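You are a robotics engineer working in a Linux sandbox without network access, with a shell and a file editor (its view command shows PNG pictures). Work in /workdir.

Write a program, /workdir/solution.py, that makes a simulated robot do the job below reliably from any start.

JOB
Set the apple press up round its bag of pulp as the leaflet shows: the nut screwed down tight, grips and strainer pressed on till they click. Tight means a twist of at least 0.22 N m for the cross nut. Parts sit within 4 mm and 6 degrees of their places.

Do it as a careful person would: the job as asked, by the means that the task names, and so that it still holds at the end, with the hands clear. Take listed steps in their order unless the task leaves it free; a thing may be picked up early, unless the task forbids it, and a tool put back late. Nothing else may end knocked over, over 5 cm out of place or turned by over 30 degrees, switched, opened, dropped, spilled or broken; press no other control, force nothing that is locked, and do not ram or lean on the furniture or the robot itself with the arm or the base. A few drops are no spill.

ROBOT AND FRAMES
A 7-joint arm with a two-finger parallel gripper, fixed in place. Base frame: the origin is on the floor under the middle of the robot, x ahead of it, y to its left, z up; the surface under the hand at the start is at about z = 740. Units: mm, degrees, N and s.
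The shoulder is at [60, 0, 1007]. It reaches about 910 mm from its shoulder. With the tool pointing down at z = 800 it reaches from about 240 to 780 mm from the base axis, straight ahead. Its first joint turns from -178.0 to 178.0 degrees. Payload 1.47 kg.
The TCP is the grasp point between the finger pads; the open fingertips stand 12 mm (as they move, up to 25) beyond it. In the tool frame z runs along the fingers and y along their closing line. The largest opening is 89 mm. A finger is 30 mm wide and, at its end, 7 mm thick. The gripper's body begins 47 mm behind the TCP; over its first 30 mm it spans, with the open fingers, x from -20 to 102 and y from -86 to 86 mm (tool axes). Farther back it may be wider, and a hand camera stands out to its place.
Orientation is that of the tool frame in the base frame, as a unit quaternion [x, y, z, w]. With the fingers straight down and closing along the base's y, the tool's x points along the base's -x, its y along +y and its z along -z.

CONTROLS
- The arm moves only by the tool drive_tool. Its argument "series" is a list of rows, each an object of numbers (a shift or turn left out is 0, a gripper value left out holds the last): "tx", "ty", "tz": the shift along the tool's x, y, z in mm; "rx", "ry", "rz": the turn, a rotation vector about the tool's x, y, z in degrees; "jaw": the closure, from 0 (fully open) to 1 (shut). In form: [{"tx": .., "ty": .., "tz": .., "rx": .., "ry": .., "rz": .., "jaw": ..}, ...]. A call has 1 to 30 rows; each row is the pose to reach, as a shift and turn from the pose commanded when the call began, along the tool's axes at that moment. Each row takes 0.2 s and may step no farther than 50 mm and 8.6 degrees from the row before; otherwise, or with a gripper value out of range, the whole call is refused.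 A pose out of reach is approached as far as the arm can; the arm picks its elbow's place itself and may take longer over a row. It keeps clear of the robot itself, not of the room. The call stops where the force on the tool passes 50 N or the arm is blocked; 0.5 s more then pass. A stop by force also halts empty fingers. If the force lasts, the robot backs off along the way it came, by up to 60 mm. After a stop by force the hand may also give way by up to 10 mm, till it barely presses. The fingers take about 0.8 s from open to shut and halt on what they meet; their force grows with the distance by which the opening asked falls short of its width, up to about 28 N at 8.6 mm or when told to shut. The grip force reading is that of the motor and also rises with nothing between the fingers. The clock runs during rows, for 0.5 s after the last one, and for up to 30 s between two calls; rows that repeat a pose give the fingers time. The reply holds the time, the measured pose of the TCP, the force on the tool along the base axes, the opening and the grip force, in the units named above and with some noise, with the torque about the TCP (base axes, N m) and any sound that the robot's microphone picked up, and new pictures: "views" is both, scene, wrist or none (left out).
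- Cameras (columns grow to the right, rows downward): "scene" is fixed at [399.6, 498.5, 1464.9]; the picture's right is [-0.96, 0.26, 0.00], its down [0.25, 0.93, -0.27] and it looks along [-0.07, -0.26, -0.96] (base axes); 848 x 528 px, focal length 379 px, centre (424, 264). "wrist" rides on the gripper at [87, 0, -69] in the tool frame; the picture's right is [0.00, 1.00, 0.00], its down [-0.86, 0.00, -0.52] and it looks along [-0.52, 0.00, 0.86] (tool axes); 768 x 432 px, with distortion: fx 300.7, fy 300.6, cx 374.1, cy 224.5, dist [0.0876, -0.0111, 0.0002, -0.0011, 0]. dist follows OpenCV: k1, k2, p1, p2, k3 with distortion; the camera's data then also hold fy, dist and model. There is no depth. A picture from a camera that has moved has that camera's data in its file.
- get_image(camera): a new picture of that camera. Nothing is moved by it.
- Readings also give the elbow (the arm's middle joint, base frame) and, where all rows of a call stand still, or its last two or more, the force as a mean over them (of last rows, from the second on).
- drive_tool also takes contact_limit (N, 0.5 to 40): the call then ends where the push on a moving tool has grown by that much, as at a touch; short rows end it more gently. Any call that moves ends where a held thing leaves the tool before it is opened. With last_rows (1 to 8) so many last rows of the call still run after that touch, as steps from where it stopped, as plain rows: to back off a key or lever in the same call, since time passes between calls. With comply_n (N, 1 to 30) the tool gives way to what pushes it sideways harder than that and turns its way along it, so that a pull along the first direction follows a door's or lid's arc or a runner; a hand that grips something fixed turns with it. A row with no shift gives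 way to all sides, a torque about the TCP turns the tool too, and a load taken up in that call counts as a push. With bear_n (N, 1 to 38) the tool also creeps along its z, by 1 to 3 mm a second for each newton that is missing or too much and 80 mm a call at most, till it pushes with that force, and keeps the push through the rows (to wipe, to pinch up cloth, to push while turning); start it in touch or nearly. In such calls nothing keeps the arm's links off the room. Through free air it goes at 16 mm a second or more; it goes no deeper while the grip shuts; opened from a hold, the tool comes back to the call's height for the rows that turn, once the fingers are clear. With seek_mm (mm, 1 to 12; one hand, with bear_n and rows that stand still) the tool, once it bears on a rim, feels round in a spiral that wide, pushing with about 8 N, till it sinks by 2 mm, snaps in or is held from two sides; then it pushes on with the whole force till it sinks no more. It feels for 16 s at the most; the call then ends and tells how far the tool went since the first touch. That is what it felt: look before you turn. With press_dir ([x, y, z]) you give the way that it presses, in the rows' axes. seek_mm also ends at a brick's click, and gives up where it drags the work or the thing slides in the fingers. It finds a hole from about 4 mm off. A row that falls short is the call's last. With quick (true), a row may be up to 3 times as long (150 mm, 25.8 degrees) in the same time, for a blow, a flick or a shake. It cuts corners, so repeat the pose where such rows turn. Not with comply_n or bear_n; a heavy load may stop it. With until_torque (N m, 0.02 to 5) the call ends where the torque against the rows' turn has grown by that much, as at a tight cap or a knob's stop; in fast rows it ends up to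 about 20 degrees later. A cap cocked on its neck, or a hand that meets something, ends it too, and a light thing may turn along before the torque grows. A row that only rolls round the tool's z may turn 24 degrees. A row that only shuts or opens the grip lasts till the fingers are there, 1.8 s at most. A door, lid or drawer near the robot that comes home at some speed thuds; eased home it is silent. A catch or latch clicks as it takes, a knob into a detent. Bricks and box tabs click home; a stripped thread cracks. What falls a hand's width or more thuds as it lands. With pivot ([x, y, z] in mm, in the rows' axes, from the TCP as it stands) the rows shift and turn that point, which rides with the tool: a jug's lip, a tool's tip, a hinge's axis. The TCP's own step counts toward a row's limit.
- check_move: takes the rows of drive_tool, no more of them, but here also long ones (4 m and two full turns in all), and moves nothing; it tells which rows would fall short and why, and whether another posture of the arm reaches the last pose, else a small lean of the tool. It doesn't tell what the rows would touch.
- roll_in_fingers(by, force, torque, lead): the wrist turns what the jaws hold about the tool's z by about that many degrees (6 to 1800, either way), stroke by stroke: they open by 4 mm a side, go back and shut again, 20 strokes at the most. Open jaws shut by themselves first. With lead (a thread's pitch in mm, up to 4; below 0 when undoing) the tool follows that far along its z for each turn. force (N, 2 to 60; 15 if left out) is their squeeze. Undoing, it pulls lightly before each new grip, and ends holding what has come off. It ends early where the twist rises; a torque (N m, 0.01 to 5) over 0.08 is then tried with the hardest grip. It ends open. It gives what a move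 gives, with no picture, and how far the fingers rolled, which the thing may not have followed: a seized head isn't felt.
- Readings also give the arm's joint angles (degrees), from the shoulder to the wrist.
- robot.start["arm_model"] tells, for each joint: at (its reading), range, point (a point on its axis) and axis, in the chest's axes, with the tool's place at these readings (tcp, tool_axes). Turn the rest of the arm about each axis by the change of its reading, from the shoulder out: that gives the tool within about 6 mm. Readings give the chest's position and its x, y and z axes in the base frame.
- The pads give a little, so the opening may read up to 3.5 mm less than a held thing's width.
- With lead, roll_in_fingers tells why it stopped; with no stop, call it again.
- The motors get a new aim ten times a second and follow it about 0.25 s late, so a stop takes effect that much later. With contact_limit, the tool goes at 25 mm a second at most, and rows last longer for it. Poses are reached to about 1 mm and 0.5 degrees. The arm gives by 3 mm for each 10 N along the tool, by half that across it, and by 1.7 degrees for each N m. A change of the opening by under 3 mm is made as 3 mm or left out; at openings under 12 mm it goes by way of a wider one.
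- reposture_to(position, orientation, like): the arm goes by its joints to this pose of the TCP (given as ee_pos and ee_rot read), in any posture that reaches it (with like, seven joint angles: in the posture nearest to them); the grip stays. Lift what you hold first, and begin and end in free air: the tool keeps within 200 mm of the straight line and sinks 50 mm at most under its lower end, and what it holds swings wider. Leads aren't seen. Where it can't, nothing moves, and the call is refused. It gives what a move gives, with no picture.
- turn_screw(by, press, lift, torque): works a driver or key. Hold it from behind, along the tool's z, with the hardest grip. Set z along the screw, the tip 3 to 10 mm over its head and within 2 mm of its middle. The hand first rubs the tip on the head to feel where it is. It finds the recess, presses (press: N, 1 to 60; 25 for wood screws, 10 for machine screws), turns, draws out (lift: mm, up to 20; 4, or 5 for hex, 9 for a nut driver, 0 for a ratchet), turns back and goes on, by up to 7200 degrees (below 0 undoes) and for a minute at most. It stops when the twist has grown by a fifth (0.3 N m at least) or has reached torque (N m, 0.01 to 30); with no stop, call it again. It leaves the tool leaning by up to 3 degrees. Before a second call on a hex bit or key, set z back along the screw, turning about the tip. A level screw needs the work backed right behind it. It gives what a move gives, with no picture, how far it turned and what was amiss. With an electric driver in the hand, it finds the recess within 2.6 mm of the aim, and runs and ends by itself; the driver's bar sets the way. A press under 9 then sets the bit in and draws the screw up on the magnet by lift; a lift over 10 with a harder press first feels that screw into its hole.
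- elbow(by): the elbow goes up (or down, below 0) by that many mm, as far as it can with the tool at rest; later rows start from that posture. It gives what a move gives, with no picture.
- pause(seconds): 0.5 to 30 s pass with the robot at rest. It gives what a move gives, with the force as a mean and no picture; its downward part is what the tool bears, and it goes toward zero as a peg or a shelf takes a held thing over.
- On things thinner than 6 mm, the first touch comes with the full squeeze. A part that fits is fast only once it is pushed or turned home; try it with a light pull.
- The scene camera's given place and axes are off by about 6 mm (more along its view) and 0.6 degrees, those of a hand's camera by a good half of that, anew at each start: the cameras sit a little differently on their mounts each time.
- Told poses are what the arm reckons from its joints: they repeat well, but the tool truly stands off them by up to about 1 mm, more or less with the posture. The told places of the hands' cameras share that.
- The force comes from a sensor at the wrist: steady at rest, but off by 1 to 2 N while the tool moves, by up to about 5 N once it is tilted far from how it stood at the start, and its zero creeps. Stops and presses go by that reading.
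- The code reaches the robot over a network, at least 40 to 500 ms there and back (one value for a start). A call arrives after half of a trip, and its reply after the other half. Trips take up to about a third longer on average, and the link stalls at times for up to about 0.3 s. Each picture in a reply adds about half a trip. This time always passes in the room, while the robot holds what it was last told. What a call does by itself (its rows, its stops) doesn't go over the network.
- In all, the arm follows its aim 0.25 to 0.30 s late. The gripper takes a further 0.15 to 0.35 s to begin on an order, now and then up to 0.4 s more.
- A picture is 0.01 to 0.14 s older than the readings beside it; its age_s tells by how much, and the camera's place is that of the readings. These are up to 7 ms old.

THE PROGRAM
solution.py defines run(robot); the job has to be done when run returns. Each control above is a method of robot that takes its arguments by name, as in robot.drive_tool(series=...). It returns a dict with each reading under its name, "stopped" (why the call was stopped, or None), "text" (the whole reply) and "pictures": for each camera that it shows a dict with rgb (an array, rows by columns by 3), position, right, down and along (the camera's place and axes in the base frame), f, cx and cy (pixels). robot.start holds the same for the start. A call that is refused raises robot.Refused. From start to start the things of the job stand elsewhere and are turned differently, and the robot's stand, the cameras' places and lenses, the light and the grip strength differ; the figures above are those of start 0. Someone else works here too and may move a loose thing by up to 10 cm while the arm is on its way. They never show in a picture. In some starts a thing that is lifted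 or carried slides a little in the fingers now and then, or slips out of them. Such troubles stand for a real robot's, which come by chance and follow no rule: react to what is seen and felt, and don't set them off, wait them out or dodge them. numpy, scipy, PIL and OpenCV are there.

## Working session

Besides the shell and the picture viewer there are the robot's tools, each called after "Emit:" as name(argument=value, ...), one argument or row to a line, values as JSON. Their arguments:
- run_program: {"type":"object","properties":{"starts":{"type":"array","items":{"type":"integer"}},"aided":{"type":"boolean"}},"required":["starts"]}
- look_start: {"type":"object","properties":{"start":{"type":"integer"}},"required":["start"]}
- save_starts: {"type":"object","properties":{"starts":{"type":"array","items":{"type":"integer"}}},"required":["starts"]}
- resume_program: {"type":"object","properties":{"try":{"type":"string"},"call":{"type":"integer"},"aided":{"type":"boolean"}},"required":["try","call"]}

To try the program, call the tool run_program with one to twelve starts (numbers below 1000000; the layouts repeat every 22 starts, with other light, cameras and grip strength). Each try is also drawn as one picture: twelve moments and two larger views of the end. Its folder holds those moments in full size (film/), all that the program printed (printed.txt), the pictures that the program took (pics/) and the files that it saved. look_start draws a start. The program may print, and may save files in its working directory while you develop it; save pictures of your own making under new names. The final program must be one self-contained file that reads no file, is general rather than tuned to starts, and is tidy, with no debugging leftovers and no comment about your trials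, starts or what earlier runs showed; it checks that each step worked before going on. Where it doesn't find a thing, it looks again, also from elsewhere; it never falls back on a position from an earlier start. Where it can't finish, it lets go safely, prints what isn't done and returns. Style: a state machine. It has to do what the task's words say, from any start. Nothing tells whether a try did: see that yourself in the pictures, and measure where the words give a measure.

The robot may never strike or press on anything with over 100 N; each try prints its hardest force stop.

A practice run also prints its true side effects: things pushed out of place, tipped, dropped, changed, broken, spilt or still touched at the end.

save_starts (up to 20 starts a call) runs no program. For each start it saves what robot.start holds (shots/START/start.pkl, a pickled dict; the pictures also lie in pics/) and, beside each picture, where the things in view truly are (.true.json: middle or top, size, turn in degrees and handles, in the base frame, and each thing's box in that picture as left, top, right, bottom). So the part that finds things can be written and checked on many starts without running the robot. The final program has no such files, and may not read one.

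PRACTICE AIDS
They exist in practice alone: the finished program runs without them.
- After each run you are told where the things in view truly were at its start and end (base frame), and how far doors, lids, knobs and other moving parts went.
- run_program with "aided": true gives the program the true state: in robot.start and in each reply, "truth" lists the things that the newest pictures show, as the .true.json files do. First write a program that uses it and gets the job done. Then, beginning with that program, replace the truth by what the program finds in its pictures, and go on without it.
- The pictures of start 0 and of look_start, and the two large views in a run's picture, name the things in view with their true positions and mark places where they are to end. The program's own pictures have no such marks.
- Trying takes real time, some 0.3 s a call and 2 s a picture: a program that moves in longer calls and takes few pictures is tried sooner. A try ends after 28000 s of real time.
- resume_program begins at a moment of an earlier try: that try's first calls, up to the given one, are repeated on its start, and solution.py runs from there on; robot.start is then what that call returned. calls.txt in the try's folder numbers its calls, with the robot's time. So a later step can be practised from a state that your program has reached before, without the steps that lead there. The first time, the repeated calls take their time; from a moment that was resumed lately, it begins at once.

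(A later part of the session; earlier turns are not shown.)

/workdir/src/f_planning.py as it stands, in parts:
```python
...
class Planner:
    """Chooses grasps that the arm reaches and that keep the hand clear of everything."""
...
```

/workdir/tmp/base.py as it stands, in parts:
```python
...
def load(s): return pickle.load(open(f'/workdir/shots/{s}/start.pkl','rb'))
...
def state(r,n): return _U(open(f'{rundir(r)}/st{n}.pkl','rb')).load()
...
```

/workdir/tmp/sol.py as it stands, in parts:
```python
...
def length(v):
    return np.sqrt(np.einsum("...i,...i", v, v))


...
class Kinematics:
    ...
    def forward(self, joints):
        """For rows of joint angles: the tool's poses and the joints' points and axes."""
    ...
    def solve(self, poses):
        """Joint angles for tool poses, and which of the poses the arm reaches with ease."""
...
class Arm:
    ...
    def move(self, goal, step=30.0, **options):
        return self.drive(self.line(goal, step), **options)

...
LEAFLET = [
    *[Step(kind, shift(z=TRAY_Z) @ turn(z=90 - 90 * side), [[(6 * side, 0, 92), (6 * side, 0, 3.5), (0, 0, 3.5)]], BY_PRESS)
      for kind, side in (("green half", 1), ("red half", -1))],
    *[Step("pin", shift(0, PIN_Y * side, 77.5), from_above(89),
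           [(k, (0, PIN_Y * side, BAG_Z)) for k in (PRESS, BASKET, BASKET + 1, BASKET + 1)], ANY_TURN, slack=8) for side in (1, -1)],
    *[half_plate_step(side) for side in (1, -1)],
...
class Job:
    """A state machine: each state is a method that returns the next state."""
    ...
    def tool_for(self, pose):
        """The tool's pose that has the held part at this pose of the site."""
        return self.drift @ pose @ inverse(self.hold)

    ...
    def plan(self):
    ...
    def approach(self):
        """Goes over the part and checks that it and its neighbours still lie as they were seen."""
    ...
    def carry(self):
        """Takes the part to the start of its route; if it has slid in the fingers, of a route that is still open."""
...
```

```bash
cd /workdir && sed -n 1,345p src/h_job.py
```

```text
# ---------------------------------------------------------------- the job

NEAR_PRESS = np.array([2.0, 2.0, 1.0, 0.15, 0.15, 0.3])
SLIDES = (4, 8, 12, -5)
SLIPS = [shift(x) for x in (3, -3, 6, -6)] + [turn(y=angle) for angle in (9, -9, 20, -20)]
HOPS = [(0, 0), (1.4, 0), (-1.4, 0), (0, 1.4), (0, -1.4), (2, 2), (-2, -2), (2, -2), (-2, 2)]
ON_THREAD = np.array([1.5, 1.5, 5.0, 0.5, 0.5, 6.0])
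WRIST_END, CRANK, TIGHT, FIRMEST = 168.0, 46.0, 0.38, 44.0


class Job:
    """A state machine: each state is a method that returns the next state."""
    TRIES = 16

    def __init__(self, robot):
        self.robot, self.arm = robot, Arm(robot)
        self.site = self.planner = self.move = None
        self.steps, self.tries, self.shunned, self.lost = list(LEAFLET), 0, [], []
        self.held = self.hold = self.first_hold = self.grasped_at = self.planned_in = self.placed = None
        self.drift, self.trail, self.tight_at = np.eye(4), [], 0.0
        self.fastened = self.doubtful = self.shaken = False

    @property
    def step(self):
        return self.steps[0]

    @property
    def frame(self):
        return self.step.frame(self.site.assembly)

    def run(self):
        state = self.survey
        while state:
            try:
                state = state()
            except Exception as trouble:
                print(f"{self.steps[0].kind if self.steps else 'end'}: {trouble}")
                state = self.recover if self.steps else None

    # ---- moving and looking

    @property
    def carried(self):
        """The hand and what it holds, each as (shape, pose in the tool's frame)."""
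        hand = [(finger_shape(self.arm.opening), np.eye(4)), (HAND, np.eye(4))]
        return hand + ([(self.held.shape, self.hold)] if self.held else [])

    def is_clear(self, tool):
        """Whether the hand and what it holds have room at a tool pose."""
        standing = self.site.things(self.held) + self.site.bounds if self.site else []
        return all(gap((shape, tool @ pose), other) > 10 for shape, pose in self.carried for other in standing)

    def can_stand(self, tool, opening):
        """Whether the arm reaches a pose without folding up tight, and has ample room there and above it."""
        (joints,), (reached,) = self.arm.kinematics.solve(tool)
        return reached and joints[3] < 165 and (self.planner is None or self.planner.clearance([tool], opening, joints) > 10)

    def travel(self, goal, opening=None):
        """Carries the hand and what it holds over everything on the bench to a pose."""
        arm, points = self.arm, np.vstack(solids_of([*self.carried, (finger_shape(0), np.eye(4))]))
        way = arm.kinematics.forward(np.linspace(*arm.joints_to(goal), 15))[0]
        hang = max(-(points @ pose[2, :3]).min() for pose in (arm.aim, *way, goal))
        height = max(BENCH_Z + SPINDLE_Z, self.site.top if self.site else 0) + 60 + hang
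        rise = arm.ascent(arm.aim, height, self.is_clear) if arm.aim[2, 3] < height - 10 else [arm.aim]
        arm.travel(self.off_walls(rise), self.off_walls(arm.ascent(goal, height, self.is_clear))[::-1], opening)

    def off_walls(self, way):
        """A way up that goes on, away from the walls, till the hand can turn freely."""
        if self.site is None:
            return way
        press = self.site.press.pose
        over = np.maximum(apply(inverse(press), way[-1][:3, 3])[:2] - self.site.high + 130, 0)
        away = shift(*-press[:2, :2] @ over) @ way[-1]
        return way + [away] * bool(over.any() and self.arm.kinematics.can_follow([way[-1], away]))

    def skim(self, goal):
        """Carries the held part to a pose as low as is safe, so that it can't fall far."""
        way = self.planner.low_way(self.held, self.carried, *self.arm.joints_to(goal))
        self.log("low way", way is not None and len(way))
        if way is None:
            self.travel(goal)
        else:
            self.arm.glide(way)
            self.arm.follow([goal])

    def views_of(self, point, distance, rolls=range(-180, 180, 30)):
        """Pictures of a point from above and from three sides, as far as the arm gets there."""
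        pictures, way, kinematics = [], bearing(point - self.arm.kinematics.shoulder), self.arm.kinematics
        for side, pitches in ((180, (31, 15, 40)), *[(side, (0, 15, 40, 52)) for side in (265, 95, 20)]):
            choices = list(itertools.product(pitches, rolls))
            views = np.array([viewpoint(point, way + side, pitch, distance, roll) for pitch, roll in choices])
            costs = kinematics.strain(kinematics.solve(views)[0]) + [2 * pitches.index(pitch) + abs(roll) / 180 for pitch, roll in choices]
            view = next((view for view in views[np.argsort(costs)] if self.can_stand(view, MAX_OPENING)), None)
            if view is not None:
                self.travel(view, MAX_OPENING)
                pictures.append(self.arm.look())
        return pictures

    def sweep(self, aside=0.0):
        """Pictures of the whole bench, which the scene camera tells the direction of."""
        arm, shoulder = self.arm, self.arm.kinematics.shoulder
        scene = Picture(self.robot.get_image(camera="scene")["pictures"]["scene"], Camera())
        bench = scene.on_level(np.argwhere(scene.colours[::4, ::4] == BENCH)[:, ::-1] * 4, BENCH_Z) - shoulder
        ways = bearing(bench[length(bench[:, :2]) < 900].T)
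        middle = (np.mean(np.percentile(ways, [2, 98])) if len(ways) > 50 else 0) + aside
        ways = np.minimum(middle + np.arange(-60, 61, 30), 104 - np.arange(40, -1, -10))
        pictures = []
        for way in ways if bearing(arm.pose[:3, 3] - shoulder) < ways.mean() else ways[::-1]:
            self.travel(shift(*shoulder[:2]) @ turn(z=way) @ shift(470, 0, BENCH_Z + 420) @ tool_down(180, 32), MAX_OPENING)
            pictures.append(arm.look())
        return pictures

    def read_hold(self, picture):
        """Measures how the part sits in the fingers: as it was grasped, as it was last seen, slid or swung."""
        part, tool, others = self.held, self.arm.pose, self.seen_things(self.held)
        pads, last = tool @ shift(z=fingertip(self.move.width) - 8), tool @ self.hold
        down = -unit(UP - tool[2, 1] * tool[:3, 1])
        guesses = [(0, tool @ self.first_hold, WIDE), (0.03, last, COARSE[1:])]
        guesses += [(0.03, last, WIDE)] * (self.hold is not self.first_hold)
        guesses += [(0.05, shift(*slide * down) @ last, WIDE) for slide in SLIDES]
        guesses += [(0.06, pads @ slip @ inverse(pads) @ last, COARSE[1:]) for slip in SLIPS if part.kind != "pin"]
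        rating = -1
        kk = 0  # dev
        for cost, guess, rounds in guesses:
            if rating < 0.6 or cost < 0.06:
                pose = in_fingers(part.shape, guess, pads, picture, rounds + FINE, others)
                merit = support(part.shape, pose, [picture], others) - cost
                kk = cost if merit > rating else kk  # dev
                rating, part.pose = (merit, pose) if merit > rating else (rating, part.pose)
        self.log("hold", rating, kk, as_vector(inverse(pads) @ part.pose @ inverse(self.first_hold) @ inverse(tool) @ pads))
        if rating < 0.33:
            self.doubtful = True
            raise Trouble("it isn't seen in the fingers")
        self.hold = inverse(tool) @ part.pose

    def has_hold(self):
        return self.arm.opening > max(self.move.width - 5.5, 0.6)

    def check_hold(self):
        if not self.has_hold():
            raise Trouble("it left the fingers")

    def seen_things(self, *but):
        """The things of the site where the latest picture of the press has them."""
        return [(shape, self.drift @ pose) for shape, pose in self.site.things(*but)]

    def read_press(self, picture, part):
        """Measures how far the press stands from where the arm, in this posture, takes it to be."""
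        frame = self.site.press.pose @ shift(z=BAG_Z)
        self.drift = fit([thing for thing in self.site.assembly if thing is not part], [picture], NEAR_PRESS, frame,
                         WIDE[1:] + FINE, [(part.shape, self.drift @ part.pose)])
        self.log("press", as_vector(inverse(frame) @ self.drift @ frame))

    def read_part(self, part):
        """Measures a part at the press in a new picture, and tells how well the picture bears it out."""
        picture = self.arm.look()
        self.read_press(picture, part)
        if part.kind == "grip" and self.placed:
            on_nut = inverse(self.frame) @ part.pose
            self.site.refresh([self.site.assembly[NUT]], picture, self.drift)
            part.pose = self.frame @ on_nut
        others, guesses, spread = self.seen_things(part), [self.drift @ part.pose], LOOSE
        if part.kind in HALVES:
            guesses = [best_fit(part.kind, guesses[0], [picture], others, LOOSE)[1].pose, *guesses]
        if part.kind == "nut" and self.step.kind == "nut" and length((part.pose - self.site.press.pose)[:2, 3]) < 5:
            guesses = [self.drift @ self.site.press.pose @ shift(z=NUT_Z + height) @ turn(z=angle)
                       for height in (0, 5, 10) for angle in range(0, 180, 6)]
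            guesses, spread = sorted(guesses, key=lambda pose: -likeness(part.shape, pose, [picture], others))[:4], ON_THREAD
        rating, pose = best_refined(part.shape, guesses, [picture], spread, WIDE[len(guesses) == 1:] + FINE, others)
        part.pose = inverse(self.drift) @ pose
        self.site.refresh(self.step.concerned(self.site.assembly), picture, self.drift)
        return rating, picture

    def tool_for(self, pose):
        """The tool's pose that has the held part at this pose of the site."""
        return self.drift @ pose @ inverse(self.hold)

    def rise(self, height):
        """Goes straight up, gently at first, as far as the arm reaches."""
        poses = [shift(z=z) @ self.arm.aim for z in (3, 8, 16, 30, 50, 80, height) if z <= height]
        reached = self.arm.kinematics.solve(poses)[1]
        self.arm.follow([pose for k, pose in enumerate(poses) if k < 4 or reached[k]], or_short=True)

    def forget(self, *parts):
        """Has parts searched for, beginning where they were last."""
        self.lost += [part for part in parts if part in self.site.loose]
        self.site.loose = [thing for thing in self.site.loose if thing not in parts]

    # ---- states

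    def survey(self):
        arm, sweep = self.arm, self.sweep(15 * (self.tries % 3) * (-1) ** self.tries)
        sight_fingers(sweep, arm.pose, arm.opening)
        view = TopView(sweep, shift(z=BENCH_Z), (-100, -700), (800, 700))
        rated = [best_fit("press", guess, sweep, []) for guess in view.guesses(SHAPES["press"], np.eye(4), 3)]
        rating, press = max(rated, key=lambda pair: pair[0], default=(0, None))
        if rating < 0.3:
            raise Trouble("the press isn't in view")
        pictures = sweep + self.views_of(apply(press.pose, 90 * UP), 370, (0,))
        rated = [best_fit("press", press.pose @ turn(z=yaw), pictures, []) for yaw in range(-14, 15, 7)]
        press = max(rated, key=lambda pair: pair[0])[1]
        upright = shift(*press.pose[:3, 3]) @ turn(z=bearing(press.pose[:2, 0]))
        press.pose = fit([(press.shape, upright), (SHAPES["spindle"], upright)], pictures, (6, 6, 2, 0, 0, 3), upright,
                         COARSE[1:] + FINE + FINE, camera=arm.camera) @ upright
        self.log("press rating", rate(press, pictures, []), support(*press, pictures, []), likeness(*press, pictures, []), as_vector(press.pose), as_vector(arm.camera.mount))
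        if rate(press, pictures, []) < 0.52:
            raise Trouble("the press isn't seen well")
        self.site = Site(press, pictures, arm.kinematics.shoulder)
        self.site.take_stock(pictures)
        self.planner, self.tries = Planner(self.site, arm.kinematics), 0
        self.log("survey", as_vector(press.pose), as_vector(arm.camera.mount), [k for k in STOCK if self.site.missing(k)])
        return self.plan

    def plan(self):
        if not self.steps:
            return self.finish
        self.tries += 1
        if self.tries > self.TRIES:
            return self.give_up
        step = self.step
        parts = [thing for thing in self.site.loose if thing.kind == step.kind]
        if not parts:
            raise Trouble("it isn't in view")
        self.placed = next((part for part in parts if step.has(part, self.frame, self.fastened)), None)
        if self.placed:
            self.travel(self.planner.view_of(self.placed), MAX_OPENING)
            return self.inspect
        strays = sorted(filter(self.site.on_press, self.site.loose), key=lambda part: -part.centre[2])
        if strays[1:] or strays and strays[0].kind != step.kind:
            self.move = self.planner.clearing(strays[0], self.shunned)
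        else:
            self.move = self.planner.next_move(strays or parts, step.routes(self.frame), self.shunned)
        if self.move is None:
            self.forget(*strays[:1] or parts)
            raise Trouble("no grasp fits")
        self.planned_in = self.frame
        self.log("plan", step.kind, self.move.purpose, getattr(self.move, "cost", 0), self.move.part.centre, apply(self.move.tool, [0, 0, fingertip(self.move.width)]), self.move.tool[2, [0, 2]])
        return self.approach

    def approach(self):
        """Goes over the part and checks that it and its neighbours still lie as they were seen."""
        move, site, part = self.move, self.site, self.move.part
        ready, before = part.pose @ move.pick @ shift(z=-move.back), part.centre
        height = max(ready[2, 3] + 55, site.bench_z + 150)
        hovers = [shift(z=height - pose[2, 3]) @ pose for pose in (ready @ shift(z=-back) for back in (60, 30, 0))]
        self.travel(next((pose for pose in hovers[:-1] if self.can_stand(pose, move.opening)), hovers[-1]), move.opening)
        self.drift = np.eye(4)
        if site.on_press(part):
            rating, picture = self.read_part(part)
        else:
            picture = self.arm.look()
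            rating = site.find_again(part, picture)
        self.log("seen", rating, part.centre - before)
        if rating < Site.LIKELY:
            part.pose = move.origin
            self.forget(part)
        self.forget(*site.review([picture], before, 0.25))
        if self.lost:
            return self.search
        change = as_vector(inverse(move.origin) @ part.pose)
        if length(part.centre - before) > 9 or length(change[3:]) > 12:
            return self.plan
        return self.drag if move.purpose == DRAG else self.grasp

    def drag(self):
        """Draws a part over the bench with the shut fingertips on its top; how it then lies has to be seen."""
        arm, move = self.arm, self.move
        tool = move.part.pose @ move.pick
        arm.follow([shift(z=arm.aim[2, 3] - tool[2, 3]) @ tool, shift(z=25) @ tool])
        if not arm.move(shift(z=self.site.bench_z + 6 - move.part.heights.max()) @ tool, 3, contact_limit=3):
            arm.bear(arm.line(move.route[-1] @ inverse(move.origin) @ arm.aim, 6), 5)
            move.part.pose = move.route[-1]
        self.log("dragged", arm.pose[:3, 3] - tool[:3, 3], arm.force, arm.stopped)
        self.rise(80)
        self.forget(move.part)
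        return self.search

    def grasp(self):
        arm, move = self.arm, self.move
        goal = self.grasped_at = self.drift @ move.part.pose @ move.pick
        ready = goal @ shift(z=-move.back)
        arm.follow([shift(z=arm.aim[2, 3] - ready[2, 3]) @ ready, shift(z=50) @ ready])
        arm.settle(shift(z=42) @ ready, 0.8)
        if not arm.drive(arm.line(ready, 5) + arm.line(goal, 5, ready), contact_limit=5):
            if length((arm.pose - goal)[:3, 3]) > 2.5:
                raise Trouble("the fingers met something on the way down")
            arm.move(shift(z=1) @ arm.aim)
        arm.set_opening(0)
        self.log("grasp", arm.opening, move.width, as_vector(inverse(self.grasped_at) @ arm.pose), arm.force)
        if not -4.5 < arm.opening - move.width < 2.5 or arm.opening < 0.6:
            raise Trouble("the fingers didn't close on it")
        self.hold = self.first_hold = inverse(move.tool)
        self.drift, self.doubtful = np.eye(4), False
        if move.purpose == TIP:
            return self.tip
        self.held = move.part
        return self.lift

    def tip(self):
        """Rolls a part upright, with its weight on the bench."""
        arm, move = self.arm, self.move
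        aside = self.grasped_at @ inverse(move.origin @ move.tool)
        rows, last = [], arm.aim
        for pose in move.route:
            rows += arm.line(aside @ pose @ move.tool, start=last)
            last = rows[-1]
        if not arm.drive(rows + [last], contact_limit=12):
            raise Trouble("it met something on the bench")
        self.log("tipped", arm.opening, arm.force, arm.torque)
        self.held = move.part
        return self.release

    def lift(self):
        self.fastened, self.arm.heard = False, ""
        if not self.arm.move(shift(z=8) @ self.arm.aim, 4, contact_limit=15):
            self.check_hold()
            self.held = None
            raise Trouble("it is stuck")
        self.rise(40)
        self.log("lifted", self.arm.opening, self.arm.force, self.arm.torque)
        self.check_hold()
        self.read_hold(self.arm.look())
        return self.carry

    def carry(self):
        """Takes the part to the start of its route; if it has slid in the fingers, of a route that is still open."""
        move = self.move
        if self.has_slid():
            routes = self.step.routes(self.planned_in) if move.purpose == FIT else [move.route]
            move.route = self.planner.best_route(self.held, self.hold, move.width, routes)
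            if move.route is None:
                raise Trouble("it has slid too far in the fingers")
            move.tool = inverse(self.hold)
        self.skim(shift(z=4) @ self.tool_for(move.route[0]))
        self.check_hold()
        return self.line_up

    def has_slid(self):
        slip = as_vector(self.hold @ self.move.tool)
        return length(slip[:3]) > 4 or length(slip[3:]) > 4

    def line_up(self):
        """Takes the part along its route to just over its place, measuring on the way."""
```

```bash
cd /workdir && sed -n 450,760p src/h_job.py
```

```text
    def start_thread(self):
        """Gives the nut its first part of a turn, bearing on it lightly."""
        arm, centre = self.arm, (self.arm.aim @ self.hold)[:3, 3]
        angles = np.arange(6, min(180, WRIST_END - arm.joints[6]), 6)
        arm.bear([about(centre, turn(z=-angle)) @ arm.aim for angle in angles], 3, until_torque=0.3)
        self.log('started', 'z', (inverse(self.drift @ self.site.press.pose) @ arm.pose @ self.hold)[2, 3], 'j7', arm.joints[6], 'F', arm.force, 'T', arm.torque, arm.opening, arm.stopped)
        return self.release

    def release(self):
        arm, part, move = self.arm, self.held, self.move
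        part.pose, self.held, self.trail = inverse(self.drift) @ arm.pose @ self.hold, None, []
        arm.set_opening(move.width + 8)
        if move.purpose == TOPPLE or not rises_past(part, part.pose @ move.tool, move.width + 8):
            arm.move(arm.aim @ shift(z=-BACK), 8, opening=move.width + 14)
        self.rise(70 if arm.aim[2, 3] < BENCH_Z + 260 else 45)
        if move.purpose == FIT:
            self.placed, self.fastened = part, "snap" in arm.heard
            part.pose = shift(z=min(0, move.route[-1][2, 3] - part.pose[2, 3])) @ part.pose
            return self.inspect
        if move.purpose == TOPPLE or self.doubtful or part.kind in HALVES and part.pose[2, 2] < 0.9:
            self.forget(part)
            return self.search
        part.pose = self.site.settled(part)
        return self.plan

    def inspect(self):
        """Checks that the part sits in its place, and goes on to fasten it or to the next step."""
        part, step, site = self.placed, self.step, self.site
        rating, picture = self.read_part(part)
        self.log("placed", rating, as_vector(inverse(self.frame @ step.seat_of(part, self.frame)) @ part.pose))
        if rating < 0.4:
            self.forget(part)
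            raise Trouble("it isn't seen in its place")
        if not step.has(part, self.frame, self.fastened):
            self.placed, self.fastened = None, False
            return self.plan
        if part.kind == "pin":
            self.check_pin(part, picture)
        if step.proud and not self.fastened:
            return self.spin if part.kind == "nut" else self.press_home
        part.seat = step.seat_of(part, self.frame)
        if not step.proud:
            x, y, _ = apply(inverse(site.press.pose), part.centre) - apply(part.seat, part.shape.middle)
            yaw = bearing((inverse(site.press.pose @ part.seat) @ part.pose)[:2, 0])
            part.pose = site.press.pose @ shift(x, y) @ part.seat @ about(part.shape.middle, turn(z=yaw))
            site.refresh([part], picture, self.drift)
        site.loose.remove(part)
        site.fitted.append(part)
        self.steps.pop(0)
        self.move, self.placed, self.tries, self.shunned, self.fastened = None, None, 0, [], False
        if part.kind == "nut":
            self.tight_at = bearing(part.pose[:2, 0])
        if part.kind == "grip": self.log("nut back", wrap(bearing(site.assembly[NUT].pose[:2, 0]) - self.tight_at))
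        if part.kind == "grip" and wrap(bearing(site.assembly[NUT].pose[:2, 0]) - self.tight_at) > 5:
            return self.spin
        return self.plan

    def check_pin(self, pin, picture):
        """Checks from all round that a pin is in line with the lugs: seen from one side, it might hang beside them."""
        site, pictures, parts = self.site, [picture, *self.views_of(pin.centre, 330)], [pin, *self.site.fitted[:2]]
        poses = [best_fit(part.kind, part.pose, pictures, site.things(part), LOOSE)[1].pose for part in parts]
        necks = [apply(inverse(half) @ poses[0], 85 * UP) for half in poses[1:]]
        self.log("necks", *[np.array([x, abs(y) - PIN_Y]) for x, y, _ in necks])
        if max(np.hypot(x, abs(y) - PIN_Y) for x, y, _ in necks) > 6:
            for part, pose in zip(parts, poses):
                part.pose = pose
            self.shaken = True
            raise Trouble("it isn't through the lugs")

    def crank(self, angle):
        """The tool's pose that has the shut fingertips beside the nut's hub, in this direction from it."""
        point = apply(self.drift @ self.site.press.pose, (NUT_Z + 10) * UP) + CRANK * turn(z=angle)[:3, 0]
        return shift(*point) @ tool_down(bearing(self.site.press.centre - self.arm.kinematics.shoulder) + 180) @ shift(z=-fingertip(0))

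    def twist(self, idle):
        """The tool's twist on the nut in N m, from how its readings differ from the idle ones."""
        arm = self.arm
        lever = (arm.pose - self.drift @ self.site.press.pose)[:3, 3] / 1000
        return arm.torque[2] - idle[1][2] + np.cross(lever, arm.force - idle[0])[2]

    def spin(self):
        """Pushes the nut round by its bar with the shut fingers, slowly as it gets stiff, till it is tight."""
        arm, nut = self.arm, self.placed or self.site.assembly[NUT]
        angle = first = bearing(nut.pose[:2, 0]) + 90
        self.travel(shift(z=50) @ self.crank(angle), 0)
        if not arm.move(self.crank(angle), 5, contact_limit=4):
            raise Trouble("the fingers met something on the way down")
        arm.rest()
        idle, wary = (arm.force, arm.torque), 0
        while self.twist(idle) < TIGHT:
            if first - angle > 10 * 360:
                raise Trouble("the thread doesn't take it")
            if wary > 0 or self.twist(idle) > 0.12:
                angle, wary = angle - 3, wary - 1
                arm.drive([self.crank(angle)] * 3)
            else:
                stopped = not arm.drive([self.crank(angle - 10 * k) for k in range(1, 16)], contact_limit=5)
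                angle += wrap(bearing((arm.aim - self.drift @ self.site.press.pose)[:2, 3]) - angle)
                wary = 6 * stopped
            self.log('spin', first - angle, self.twist(idle), arm.force - idle[0], bool(arm.stopped))
        arm.drive([self.crank(angle + back) for back in (5, 10, 15, 20, 25)])
        self.rise(50)
        arm.set_opening(60)
        if self.placed:
            self.fastened = True
            return self.inspect
        self.site.refresh([nut], arm.look(), self.drift)
        self.tight_at = bearing(nut.pose[:2, 0])
        return self.plan

    def press_home(self):
        """Presses on the part with the shut fingers, harder step by step, till it clicks."""
        arm, part = self.arm, self.placed
        tool = self.planner.pressing(apply(part.pose, part.shape.high[2] * UP), (0, -8, 8))
        if tool is None:
            raise Trouble("the fingers can't get at it")
        self.travel(shift(z=35) @ tool, 0)
        self.read_press(arm.look(), part)
        tool = self.drift @ tool
        arm.settle(shift(z=6) @ tool)
        idle = arm.force
        if arm.move(shift(z=-5) @ tool, 1.2, contact_limit=4) or arm.pose[2, 3] - tool[2, 3] > 4:
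            raise Trouble("the fingers didn't come down on it")
        self.log("touch", (arm.pose - tool)[:3, 3], arm.force)
        while "snap" not in arm.heard and arm.force[2] - idle[2] < FIRMEST:
            sideways = 0.2 * (arm.force - idle)[:2]
            if not arm.drive([shift(*sideways, -2) @ arm.aim] * 2) or length((arm.pose - tool)[:3, 3]) > 7:
                raise Trouble("the fingers slid off it")
        self.log("pushed", (arm.aim - tool)[:3, 3], (arm.pose - tool)[:3, 3], arm.force, arm.heard)
        self.rise(70)
        arm.set_opening(50)
        self.fastened = True
        return self.inspect

    def recover(self):
        """Gets the hand empty and clear."""
        arm, trail = self.arm, self.trail
        self.tries, self.trail = self.tries + 1, []
        if self.tries > self.TRIES:
            return self.give_up
        if self.site is None:
            return self.survey
        arm.rest(1.0)
        if self.move:
            self.shunned.append(self.move.tool)
        if self.held:
            self.shaken |= bool(length((arm.pose @ self.hold - self.site.press.pose)[:2, 3]) < 220)
        if self.held and self.has_hold():
            arm.follow([shift(z=max(0, pose[2, 3] - arm.aim[2, 3])) @ arm.aim for pose in trail[-1:]] + trail[::-1])
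            return self.put_back if self.doubtful else self.set_aside
        if self.held:
            self.held.pose = arm.pose @ self.hold
        if self.move and not self.placed:
            self.forget(self.move.part)
            arm.set_opening(max(arm.opening + 8, self.move.width + 8))
        self.held = None
        self.rise(50)
        return self.search

    def set_aside(self):
        """Finds a place to put the held part down: where it came from, else a free spot."""
        move, part, planner = self.move, self.held, self.planner
        back = [[shift(z=z) @ move.origin @ turn(z=yaw) for z in (50, 0)] for yaw in self.step.turns if move.origin[2, 2] > 0.99]
        choices = [back] if move.purpose == FIT and length((move.origin - self.site.press.pose)[:2, 3]) > 160 else []
        choices += [planner.to_free_spots(part, [rest]) for rest in RESTS[part.kind][:2]]
        choices += [planner.to_free_spots(part, [grounded(part.shape, -(self.grasped_at @ self.hold)[2, :3])])]
        for routes in filter(None, choices):
            route = planner.best_route(part, self.hold, move.width, routes)
            if route:
                move.route, move.purpose, move.tool = route, SHIFT, inverse(self.hold)
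                self.drift, self.doubtful = np.eye(4), True
                return self.carry
        return self.put_back

    def put_back(self):
        """Sets the held part down by feel where it was picked; how it then lies has to be seen."""
        self.skim(shift(z=50) @ self.grasped_at)
        self.arm.move(self.grasped_at, 4, contact_limit=4)
        self.move.purpose, self.drift = TOPPLE, np.eye(4)
        return self.release

    def search(self):
        """Looks closely for what is missing: round where the trouble was, then where there is a hint of it.
        After a fall near the press, the last parts that were laid on it have to be inspected again."""
        site, visited = self.site, []
        spots = [part.centre for part in [*self.lost, self.placed] if part][:1]
        self.move, self.placed, self.drift = None, None, np.eye(4)
        while len(visited) < 4 and (spots or site.missing(self.step.kind)):
            visited.append(spots.pop(0) if spots else self.hint(visited))
            spots += self.look_round(visited[-1])
            spots = [spot for spot in spots if all(length((spot - old)[:2]) > 100 for old in visited)]
        for _ in range(2 * self.shaken):
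            if site.fitted and not LEAFLET[len(site.fitted) - 1].proud:
                site.loose.append(site.fitted.pop())
        self.steps, self.lost, self.shaken = LEAFLET[len(site.fitted):], [], False
        self.log("searched", [(k, site.missing(k)) for k in STOCK if site.missing(k)])
        return self.plan

    def hint(self, visited):
        """The likeliest spot for the missing part, by pictures of the whole bench, that hasn't been visited."""
        site = self.site
        found = site.hunt(self.step.kind, self.sweep(15 * ((self.tries + len(visited)) % 3 - 1)))
        self.log("hint", *[f"{thing.centre.round()} {thing.note.round(2)}" for _, thing in found[:3]])
        spots = [thing.centre for rating, thing in found if rating > Site.LIKELY] + [site.press.centre] + [thing.centre for _, thing in found]
        return next((spot for spot in spots if all(length((spot - old)[:2]) > 100 for old in visited)), site.press.centre)

    def look_round(self, spot):
        """Takes in the missing parts that close pictures show round a spot.  Gives the spots of those too far to be sure of."""
        site, further = self.site, []
        over_press = bool(length((spot - site.press.centre)[:2]) < 110)
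        spot = np.r_[spot[:2], site.top - 30 if over_press else site.bench_z + 20]
        pictures = self.views_of(spot, 330)
        self.forget(*site.review(pictures, spot, 0.35))
        for kind in [kind for kind in STOCK for _ in range(site.missing(kind)) if pictures]:
            guesses = [part.pose for part in self.lost if part.kind == kind] + self.step.seats(self.frame) * (over_press and kind == self.step.kind)
            found = site.hunt(kind, pictures, spot, guesses)
            self.log("hunt", kind, spot, *[f"{thing.centre.round()} {thing.pose[2, :3].round(2)} {thing.note.round(2)}" for _, thing in found[:2]])
            if found and found[0][0] > Site.LIKELY:
                part = found[0][1]
                if length((part.centre - spot)[:2]) > 170:
                    further.append(part.centre)
                else:
                    site.loose.append(part)
        return further

    def give_up(self):
        """Puts what the hand holds back where it was picked, lets go and goes up."""
        arm = self.arm
        try:
            if self.held and self.has_hold():
                self.put_back()
            arm.set_opening(arm.opening + 10)
            self.rise(80)
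        except Exception as trouble:
            print(f"The hand couldn't be cleared: {trouble}")
        print("Not done:", ", ".join(step.kind for step in self.steps))

    def finish(self):
        self.arm.follow(self.arm.ascent(self.arm.aim, BENCH_Z + 440, self.is_clear), MAX_OPENING)
        print("The press is set up.")


def run(robot):
    Job(robot).run()
```

```bash
cd /workdir && cat tmp/base.py; cat > tmp/d144.py <<'EOF'
from base import *
s=state('047_start144',260);d=s['d'];site=d['site'];mv=d['move']
import pickle
EOF
grep -n "def low_way" -A42 src/f_planning.py; sed -n 255,275p runs/047_start144/calls.txt | cut -c1-260; grep "out of reach" runs/047_start144/log.txt | cut -c1-170 | sed 's/short by.*//' | sort | uniq -c; grep -h "out of reach" runs/047_start14[5-9]/log.txt runs/047_start15*/log.txt runs/041*/log.txt| cut -c1-190; grep -B12 -A3 "arm was stopped" runs/047_start145/log.txt | cut -c1-170
```

```text
import sys,pickle,glob,os,json,time
_src=''.join(open(f).read() for f in sorted(glob.glob('/workdir/src/[a-z]_*.py')))
with open(f'/workdir/tmp/sol{os.getpid()}.tmp','w') as _f: _f.write(_src)
os.replace(f'/workdir/tmp/sol{os.getpid()}.tmp','/workdir/tmp/sol.py')
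sys.path.insert(0,'/workdir/tmp')
from sol import *
def load(s): return pickle.load(open(f'/workdir/shots/{s}/start.pkl','rb'))
KN={'half plate':'half plate','press block':'block','thrust plate':'thrust plate','blue juice dish':'dish','green basket half':'green half','red basket half':'red half','basket pin':'pin','cross nut':'nut','outlet strainer':'strainer','yellow grip':'grip'}
def truth_pose(t):
    k=KN[t['name']];c=np.array(t['centre']);y=t['yaw'];S=SHAPES[k]
    if k.endswith(' half') or k=='half plate': R=turn(z=y+90)
    elif k=='dish': R=turn(z=y+90)
    elif k=='nut' and t['tilt']>45: R=turn(z=y)@turn(x=90)
    elif k=='grip' and t['tilt']>45: R=turn(z=y)@turn(y=90)
    else: R=turn(z=y)
    return k,shift(*c)@R@shift(*-S.middle)
def truths(s):
    out=[]
    for c in('scene','wrist'):
        for t in json.load(open(f'/workdir/shots/{s}/pics/000_{c}.true.json'))['things']:
            if not any(t['centre']==o['centre'] for o in out): out.append(t)
    return [truth_pose(t) for t in out]
def true_press(s):
    T=dict((k,T) for k,T in truths(s))['strainer'];y=round(bearing(T[:3,0])+90)
    return shift(T[0,3],T[1,3],740)@turn(z=y)@shift(90,-435)
def toolof(d):
    T=shift(*d['ee_pos']);T[:3,:3]=Rotation.from_quat(d['ee_rot']).as_matrix();return T
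import sol
def _ga(s,n):
    if n in('stacks','stack_colours'):
        o=Shape(s.__dict__['solids'],step=100);s.stacks,s.stack_colours=o.stacks,o.stack_colours;return getattr(s,n)
    raise AttributeError(n)
Shape.__getattr__=_ga
class _Dummy:
    survey=plan=carry=None
class _U(pickle.Unpickler):
    def find_class(s,m,n): return _Dummy if m=='__main__' else super().find_class(m,n)
    def persistent_load(s,k): return getattr(sol,k[6:],_Dummy) if k.startswith('class:') else FEET if k=='feet' else SHAPES[k]
def rundir(r): return glob.glob(f'/workdir/runs/{r}*')[0]
def look(r,n):
    d=_U(open(f'{rundir(r)}/look{n}.pkl','rb')).load();cam=Camera();cam.mount=d['mount'];T=d['told']
    d['pic']=Picture(dict(rgb=cv2.imdecode(d['rgb'],1),right=T[:3,0],down=T[:3,1],along=T[:3,2],position=T[:3,3],f=d['focal'][0],fy=d['focal'][1],cx=d['centre'][0],cy=d['centre'][1],dist=d['lens']),cam);d['pic'].fingers=[(finger_shape(d['opening']),d['tool'])]
    return d
def looks(r): return sorted(int(f.split('look')[-1][:-4]) for f in glob.glob(f'{rundir(r)}/look*.pkl'))
def state(r,n): return _U(open(f'{rundir(r)}/st{n}.pkl','rb')).load()
def draw(pic,things,scale=1,extra=()):
    im=cv2.resize(pic.rgb.astype(np.uint8),None,fx=scale,fy=scale,interpolation=cv2.INTER_CUBIC)
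    for k,t in enumerate(things):
        e=Edges(pic,*t,[o for o in things if o is not t])
        for p in e.pixels: cv2.circle(im,tuple(((p+.5)*scale-.5).round().astype(int)),1 if scale>1.5 else 0,(255,0,255),-1)
    for sh,T in extra:
        for p in pic.project(apply(T,sh.points)):
            if pic.holds(p): cv2.circle(im,tuple(((p+.5)*scale-.5).round().astype(int)),1,(0,255,255),-1)
    return im
def save(im,name='a'): cv2.imwrite(f'/workdir/tmp/{name}.png',im[...,::-1])
np.set_printoptions(suppress=True,precision=2,linewidth=160)
def true_site(s):
    ref=pickle.load(open('/workdir/tmp/site19.pkl','rb'));P=true_press(s);K=Kinematics(load(s))
    site=Site.__new__(Site);site.press=Thing('press',P);site.fitted=[];site.spindle=Thing('spindle',P);site.low,site.high=ref.low,ref.high
    site.fixtures=[(sh,P) for sh,_ in ref.fixtures];site.bounds=[(sh,P) for sh,_ in ref.bounds[:-1]]+[(ref.bounds[-1][0],shift(*K.shoulder))]
    site.loose=[Thing(k,T) for k,T in truths(s)]+[Thing('rack',P@shift(-35,435))]
    return site,K
def runpics(r,cam):
    out=[]
    for f in sorted(glob.glob(f'{rundir(r)}/pics/*wrist.png')):
        if not os.path.exists(f[:-3]+'json'): continue
        d=json.load(open(f[:-3]+'json'));d['rgb']=cv2.imread(f)[...,::-1];out.append((os.path.basename(f),d))
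        if len(out)>12: break
    return out
287:    def low_way(self, part, carried, first, last):
288-        """Tool poses from one posture to another that are no higher than need be for the arm and for what it
289-        carries, each (shape, pose in the tool's frame).  None if the arm can't follow them."""
290-        postures = np.r_[[first] * 5, np.linspace(first, last, 8 + int(np.abs(last - first).sum() / 5)), [last] * 5]
291-        skyline, pulls, steps = self.skyline(part), np.arange(-180, 181, 15), np.arange(len(postures))
292-        table = np.array([self.skimming(joints, carried, skyline, pulls) for joints in postures])
293-        needs = table[..., 2, 3].copy()
294-        for _ in range(4):
295-            joints, reached = self.kinematics.solve(table)
296-            effort = np.reshape(1e4 * ~reached + 80 * self.kinematics.strain(joints), (len(table), -1))
297-            walk = cheapest_walk(table[..., 2, 3] + 0.15 * np.abs(pulls) + effort)
298-            way, heights = table[steps, walk], (needs[steps, walk] - 40 * np.maximum(np.abs(steps[:, None] - steps) - 2, 0)).max(1)
299-            heights[[0, -1]] = np.maximum(heights[[0, -1]], self.kinematics.forward([first, last])[0][:, 2, 3])
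300-            way[:, 2, 3] = np.minimum(np.maximum.accumulate(heights), np.maximum.accumulate(heights[::-1])[::-1])
301-            joints, reached = self.kinematics.solve(way)
302-            if reached.all() and np.abs(np.diff(joints, axis=0)).max() < 30:
303-                return way
304-            table[..., 2, 3] = np.maximum(table[..., 2, 3], way[:, 2, 3:])
305-        return None
306-
307-    def posture_table(self, poses, grasps, usable):
308-        """Joint angles and costs for each pose of a part and each grasp; infinite costs for those not usable."""
309-        joints, costs = np.zeros((*usable.shape, 7), np.float32), np.full(usable.shape, np.inf)
310-        for which, ks in zip(*(batches(index, 40000) for index in np.nonzero(usable))):
311-            joints[which, ks], costs[which, ks] = self.postures(np.array(poses)[which] @ grasps.tools[ks])
312-        return joints, costs
313-
314-    def pressing(self, point, pitches, way=(np.eye(4),)):
315-        """The best tool pose that has the shut fingertips on a point from above and can go a way from there, or None."""
316-        tools = np.array([shift(*point) @ tool_down(heading, pitch) @ shift(z=-fingertip(0))
317-                          for heading in range(0, 360, 15) for pitch in pitches])
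318-        joints, costs = self.postures(way[-1] @ tools)
319-        costs = np.maximum(costs, self.postures(tools)[1]) + 20 * (1 + tools[:, 2, 2])
320-        for k in np.flatnonzero(np.isfinite(costs)):
321-            costs[k] += self.crowding([shift(z=8 + 12 * abs(tools[k, 2, 0])) @ step @ tools[k] for step in way], 0, joints[k])
322-        return tools[costs.argmin()] if np.isfinite(costs.min()) else None
323-
324-    def view_of(self, part):
325-        """A tool pose over the press from which the hand camera sees a part there."""
326-        way = bearing(part.centre - self.kinematics.shoulder)
327-        views = np.array([viewpoint(part.centre, way + side, 25, max(BENCH_Z + 480 - part.centre[2], 200))
328-                          for side in range(90, 271, 30)])
329-        return views[self.postures(views)[1].argmin()]
255 584.7 s drive_tool
256 587.4 s drive_tool
257 588.9 s drive_tool
258 590.3 s drive_tool
259 592.2 s drive_tool
260 593.1 s drive_tool
261 597.4 s drive_tool
262 599.0 s reposture_to
263 600.1 s drive_tool
264 601.8 s pause
265 602.7 s drive_tool
266 604.9 s drive_tool
267 606.4 s reposture_to
268 608.9 s drive_tool
269 609.8 s drive_tool
270 611.5 s drive_tool
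271 612.6 s drive_tool
272 613.7 s drive_tool
273 620.4 s drive_tool
274 621.9 s drive_tool
275 624.0 s drive_tool
     92       drive_tool.out of reach, approached as far as the arm can: row 2 (row 2: the arm is stretched; 
     12       drive_tool.out of reach, approached as far as the arm can: row 3 (row 3: the arm is stretched; 
      1       drive_tool.out of reach, approached as far as the arm can: row 4 (row 4: the arm is stretched; 
     16       drive_tool.out of reach, approached as far as the arm can: row 5 (row 5: the arm is stretched; 
      drive_tool.out of reach, approached as far as the arm can: row 13 (row 13: the arm is stretched; short by 12.0 mm and 0.0 degrees)
      drive_tool.out of reach, approached as far as the arm can: row 4 (row 4: the arm is stretched; short by 15.0 mm and 0.0 degrees)
      drive_tool.out of reach, approached as far as the arm can: row 6 (row 6: the arm is stretched; short by 38.0 mm and 0.0 degrees)
      drive_tool.out of reach, approached as far as the arm can: row 3 (row 3: the arm is stretched; short by 8.0 mm and 0.0 degrees)
   touch [0.44 0.15 0.48] [0.20 -0.30 0.60]
      drive_tool.heard: snap
   pushed [-0.4 -0.6 -15.5] [-0.06 -0.25 -0.82] [-0.9 -1.8 19.8] snap
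inspect #558 t1205 w1783
      look 559
   press [-0.57 0.64 -0.13 -0.05 0.06 -0.21]
   placed 0.86 [0.2 -0.1 1.6 -0.1 0.1 0.0]
   nut back -0.14
plan #559 t1206 w1786
   plan grip fit it 4.44 [718.3 175.5 751.3] [3.8 -0.0 25.6] [-0.94 -0.34]
approach #559 t1206 w1786
      drive_tool.out of reach, approached as far as the arm can: row 13 (row 13: the arm is stretched; short by 12.0 mm and 0.0 degrees)
   TROUBLE the arm was stopped on its way
recover #563 t1217 w1793
      drive_tool.out of reach, approached as far as the arm can: row 4 (row 4: the arm is stretched; short by 15.0 mm and 0.0 degrees)
search #566 t1221 w1796
```

Emit:
save_starts(
  starts=[144,145],
)

```text
shots/144: start.pkl, pics/000_scene.true.json, pics/000_wrist.true.json
shots/145: start.pkl, pics/000_scene.true.json, pics/000_wrist.true.json
```

```bash
cd /workdir/tmp && cat > d144.py <<'EOF'
from base import *
class R:
    def __init__(s,st): s.start=st
    class Refused(Exception): pass
def job_at(r,n,start):
    s=state(r,n);job=Job(R(load(start)));job.__dict__.update(s['d']);job.steps=list(LEAFLET[len(LEAFLET)-s['left']:])
    job.arm.aim=job.arm.pose=s['aim'];job.planner=Planner(job.site,job.arm.kinematics)
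    job.arm.joints=job.arm.kinematics.solve(s['aim'])[0][0];job.log=print
    return job
def show(job,name,poses):
    K=job.arm.kinematics;j,ok=K.solve(poses)
    for p,a,b in zip(poses,j,ok): print(name,p[:3,3].round(),'pitch',round(np.degrees(np.arccos(-p[2,2]))),a.round(),b,'wrist',round(length(p[:3,3]-247*p[:3,2]-K.shoulder)),'miss',length(K.forward(a)[0][0,:3,3]-p[:3,3]).round(1))
if __name__=='__main__':
    job=job_at('047_start144',260,144);job.arm.opening=22
    job.arm.travel=lambda rise,descent,opening=None:(show(job,'rise',rise),show(job,'desc',descent))
    job.check_hold=lambda:0
    job.carry();show(job,'route',[job.tool_for(p) for p in job.move.route])
    print(job.site.high,job.site.low)
    job=job_at('047_start145',559,145);job.arm.opening=50
    job.arm.travel=lambda rise,descent,opening=None:(show(job,'rise',rise),show(job,'desc',descent))
    job.plan()
    try: job.approach()
    except Exception as e: print(e)
EOF
OMP_NUM_THREADS=1 python3 d144.py; cd ..; grep -n "def postures" -A22 src/f_planning.py; grep -n "def skimming" -A22 src/f_planning.py; sed -n '/^approach #559/,/^grasp/p' runs/047_start145/log.txt | cut -c1-200
```

```text
low way False
rise [633. 181. 833.] pitch 30 [ 25.  29.   0. 105. -43.  43. 101.] True wrist 555 miss 0.0
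rise [633. 181. 875.] pitch 30 [ 25.  25.   0. 105. -40.  47.  97.] True wrist 560 miss 0.0
rise [633. 181. 918.] pitch 30 [ 26.  21.   0. 103. -37.  51.  93.] True wrist 567 miss 0.0
rise [633. 181. 960.] pitch 30 [ 26.  19.   0. 100. -35.  56.  89.] True wrist 578 miss 0.0
rise [ 633.  181. 1002.] pitch 30 [ 27.  17.   0.  96. -33.  61.  86.] True wrist 592 miss 0.0
rise [ 633.  181. 1045.] pitch 30 [ 27.  15.   0.  91. -31.  67.  83.] True wrist 608 miss 0.0
rise [ 633.  181. 1087.] pitch 30 [ 28.  15.   0.  84. -30.  73.  79.] True wrist 627 miss 0.0
rise [ 633.  181. 1130.] pitch 30 [ 28.  16.   0.  77. -29.  79.  76.] True wrist 648 miss 0.0
rise [ 633.  181. 1130.] pitch 30 [ 28.  16.   0.  77. -29.  79.  76.] True wrist 648 miss 0.0
desc [ 475.  435. 1130.] pitch 30 [ 59.  37.   0.  43. -30. 106.  96.] True wrist 702 miss 0.0
desc [ 475.  435. 1130.] pitch 30 [ 59.  37.   0.  43. -30. 106.  96.] True wrist 702 miss 0.0
desc [ 544.  508. 1090.] pitch 30 [ 56.  15.   0.  85.   0.  75. 101.] False wrist 774 miss 171.5
desc [ 502.  464. 1050.] pitch 30 [ 58.  44.   0.  45. -30.  98. 100.] True wrist 704 miss 0.0
desc [ 502.  464. 1011.] pitch 30 [ 57.  41.   0.  56. -29.  90. 103.] True wrist 691 miss 0.0
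desc [502. 464. 971.] pitch 30 [ 57.  40.   0.  63. -29.  85. 106.] True wrist 679 miss 0.0
route [502. 464. 967.] pitch 30 [ 57.  40.   0.  63. -30.  84. 107.] True wrist 678 miss 0.0
route [495. 457. 967.] pitch 30 [ 57.  38.   0.  68. -30.  83. 107.] True wrist 669 miss 0.0
route [495. 457. 934.] pitch 30 [ 57.  38.   0.  72. -30.  78. 110.] True wrist 661 miss 0.0
[404. 599.] [-295. -601.]
plan grip fit it 4.435869755105839 [718.32 175.5  751.33] [ 3.76 -0.   25.63] [-0.94 -0.34]
rise [ 362.  436. 1143.] pitch 0 [55. 14.  0. 70.  0. 96. -4.] True wrist 654 miss 0.0
rise [ 362.  436. 1154.] pitch 0 [55. 15.  0. 67.  0. 98. -4.] True wrist 660 miss 0.0
rise [ 362.  436. 1154.] pitch 0 [55. 15.  0. 67.  0. 98. -4.] True wrist 660 miss 0.0
desc [ 584.  149. 1154.] pitch 20 [ 25.  29.   0.  47. -19. 112. 112.] True wrist 691 miss 0.0
desc [ 584.  149. 1154.] pitch 20 [ 25.  29.   0.  47. -19. 112. 112.] True wrist 691 miss 0.0
desc [ 604.  155. 1110.] pitch 20 [ 24.  30.   0.  54. -18. 105. 113.] True wrist 685 miss 0.0
desc [ 642.  166. 1066.] pitch 20 [ 24.  40.   0.  45. -18. 104. 113.] True wrist 700 miss 0.0
desc [ 661.  171. 1021.] pitch 20 [ 23.  44.   0.  46. -18.  99. 114.] True wrist 702 miss 0.0
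desc [680. 177. 977.] pitch 20 [ 23.  49.   0.  44. -18.  96. 115.] True wrist 706 miss 0.0
desc [700. 182. 933.] pitch 20 [ 23.  57.   0.  37. -18.  95. 115.] True wrist 714 miss 0.0
desc [719. 188. 889.] pitch 20 [ 23.  69.   0.  22. -18.  97. 114.] False wrist 726 miss 4.6
'R' object has no attribute 'drive_tool'
172:    def postures(self, tools):
173-        """The joint angles for tool poses, and a cost for each that is infinite out of reach."""
174-        keys = np.round(np.c_[tools[:, :3, 3] / 14, tools[:, :3, 1:3].reshape(-1, 6) * 12]).astype(int)
175-        _, first, which = np.unique(keys, axis=0, return_index=True, return_inverse=True)
176-        joints, reached = self.kinematics.solve(tools[first])
177-        lifts = np.clip(BENCH_Z + SPINDLE_Z + 70 - tools[first, 2, 3], 50, 110)
178-        lifted, liftable = self.kinematics.solve([shift(z=lift) @ tool for lift, tool in zip(lifts, tools[first])])
179-        strain = np.maximum(self.kinematics.strain(joints), self.kinematics.strain(lifted))
180-        strain[~reached | ~liftable | (np.abs(lifted - joints).max(1) > 60)] = np.inf
181-        lean, slant = (angle_between(tools[:, :3, :3] @ way, -UP) for way in (UP, CAMERA_VIEW))
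182-        return joints[which.ravel()], strain[which.ravel()] + 0.5 * (lean / 45) ** 2 + 0.3 * (slant / 50) ** 2 + np.abs(tools[:, 2, 1])
183-
184-    def clearance(self, tools, opening, joints, but=()):
185-        """How near the hand and arm come to anything at these tool poses and above the first and last of them."""
186-        centres, radii = self.kinematics.links(joints)
187-        things, least = self.site.things(*but) + self.site.bounds, min(FAR, (centres[:, 2] - radii).min() - self.site.bench_z)
188-        ends = [tools[0]] + [tools[-1]] * bool(np.abs(tools[-1] - tools[0])[:2].max() > 0.1)
189-        for tool in [*tools[::-1], *(shift(z=rise) @ end for rise in self.RISES for end in ends)]:
190-            balls = centres + tool[:3, 3] - tools[-1][:3, 3]
191-            for shape, pose in things:
192-                least = min(least, gap((finger_shape(opening), tool), (shape, pose)), gap((HAND, tool), (shape, pose)) - 1.5)
193-                if shape is not self.site.bounds[-1][0]:
194-                    least = min(least, (shape.distance(apply(inverse(pose), balls)) - radii).min())
278:    def skimming(self, joints, carried, skyline, pulls):
279-        """The tool's pose at these joint angles, drawn outward by each of the pulls and lowered onto the skyline."""
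280-        tool = self.kinematics.forward(joints)[0][0]
281-        links = [centre + lathe((radius, -radius), (radius, radius)) for centre, radius in zip(*self.kinematics.links(joints))]
282-        depths = relief([corners * [1, 1, -1] for corners in links + solids_of((shape, tool @ pose) for shape, pose in carried)])
283-        rows, columns = np.nonzero(depths > -1e4)
284-        cells = np.int32(np.round(np.outer(pulls, unit((tool[:3, 3] - self.kinematics.shoulder)[:2])) / CELL))
285-        return [shift(CELL * x, CELL * y, (skyline[rows + y, columns + x] + depths[rows, columns]).max()) @ tool for x, y in cells]
286-
287-    def low_way(self, part, carried, first, last):
288-        """Tool poses from one posture to another that are no higher than need be for the arm and for what it
289-        carries, each (shape, pose in the tool's frame).  None if the arm can't follow them."""
290-        postures = np.r_[[first] * 5, np.linspace(first, last, 8 + int(np.abs(last - first).sum() / 5)), [last] * 5]
291-        skyline, pulls, steps = self.skyline(part), np.arange(-180, 181, 15), np.arange(len(postures))
292-        table = np.array([self.skimming(joints, carried, skyline, pulls) for joints in postures])
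293-        needs = table[..., 2, 3].copy()
294-        for _ in range(4):
295-            joints, reached = self.kinematics.solve(table)
296-            effort = np.reshape(1e4 * ~reached + 80 * self.kinematics.strain(joints), (len(table), -1))
297-            walk = cheapest_walk(table[..., 2, 3] + 0.15 * np.abs(pulls) + effort)
298-            way, heights = table[steps, walk], (needs[steps, walk] - 40 * np.maximum(np.abs(steps[:, None] - steps) - 2, 0)).max(1)
299-            heights[[0, -1]] = np.maximum(heights[[0, -1]], self.kinematics.forward([first, last])[0][:, 2, 3])
300-            way[:, 2, 3] = np.minimum(np.maximum.accumulate(heights), np.maximum.accumulate(heights[::-1])[::-1])
approach #559 t1206 w1786
      drive_tool.out of reach, approached as far as the arm can: row 13 (row 13: the arm is stretched; short by 12.0 mm and 0.0 degrees)
   TROUBLE the arm was stopped on its way
recover #563 t1217 w1793
      drive_tool.out of reach, approached as far as the arm can: row 4 (row 4: the arm is stretched; short by 15.0 mm and 0.0 degrees)
search #566 t1221 w1796
      look 570
      look 574
      look 578
      look 582
   hunt grip [718.3 175.5 759.2] [718. 175. 752.] [-0.67  0.75  0.03] [758.53   0.92 384.27   2.11   0.49   0.  ] [718. 175. 752.] [-0.65  0.76  0.03] [755.73   0.92 384.59   2.11   0.45   0.  ]
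   searched []
plan #582 t1252 w1940
   plan grip fit it 3.89 [717.9 175.2 752.3] [-2.0 3.5 16.0] [0.77 -0.64]
approach #582 t1252 w1941
      look 587
   seen 0.88 [-0.11 0.36 0.14]
grasp #587 t1295 w1967
```

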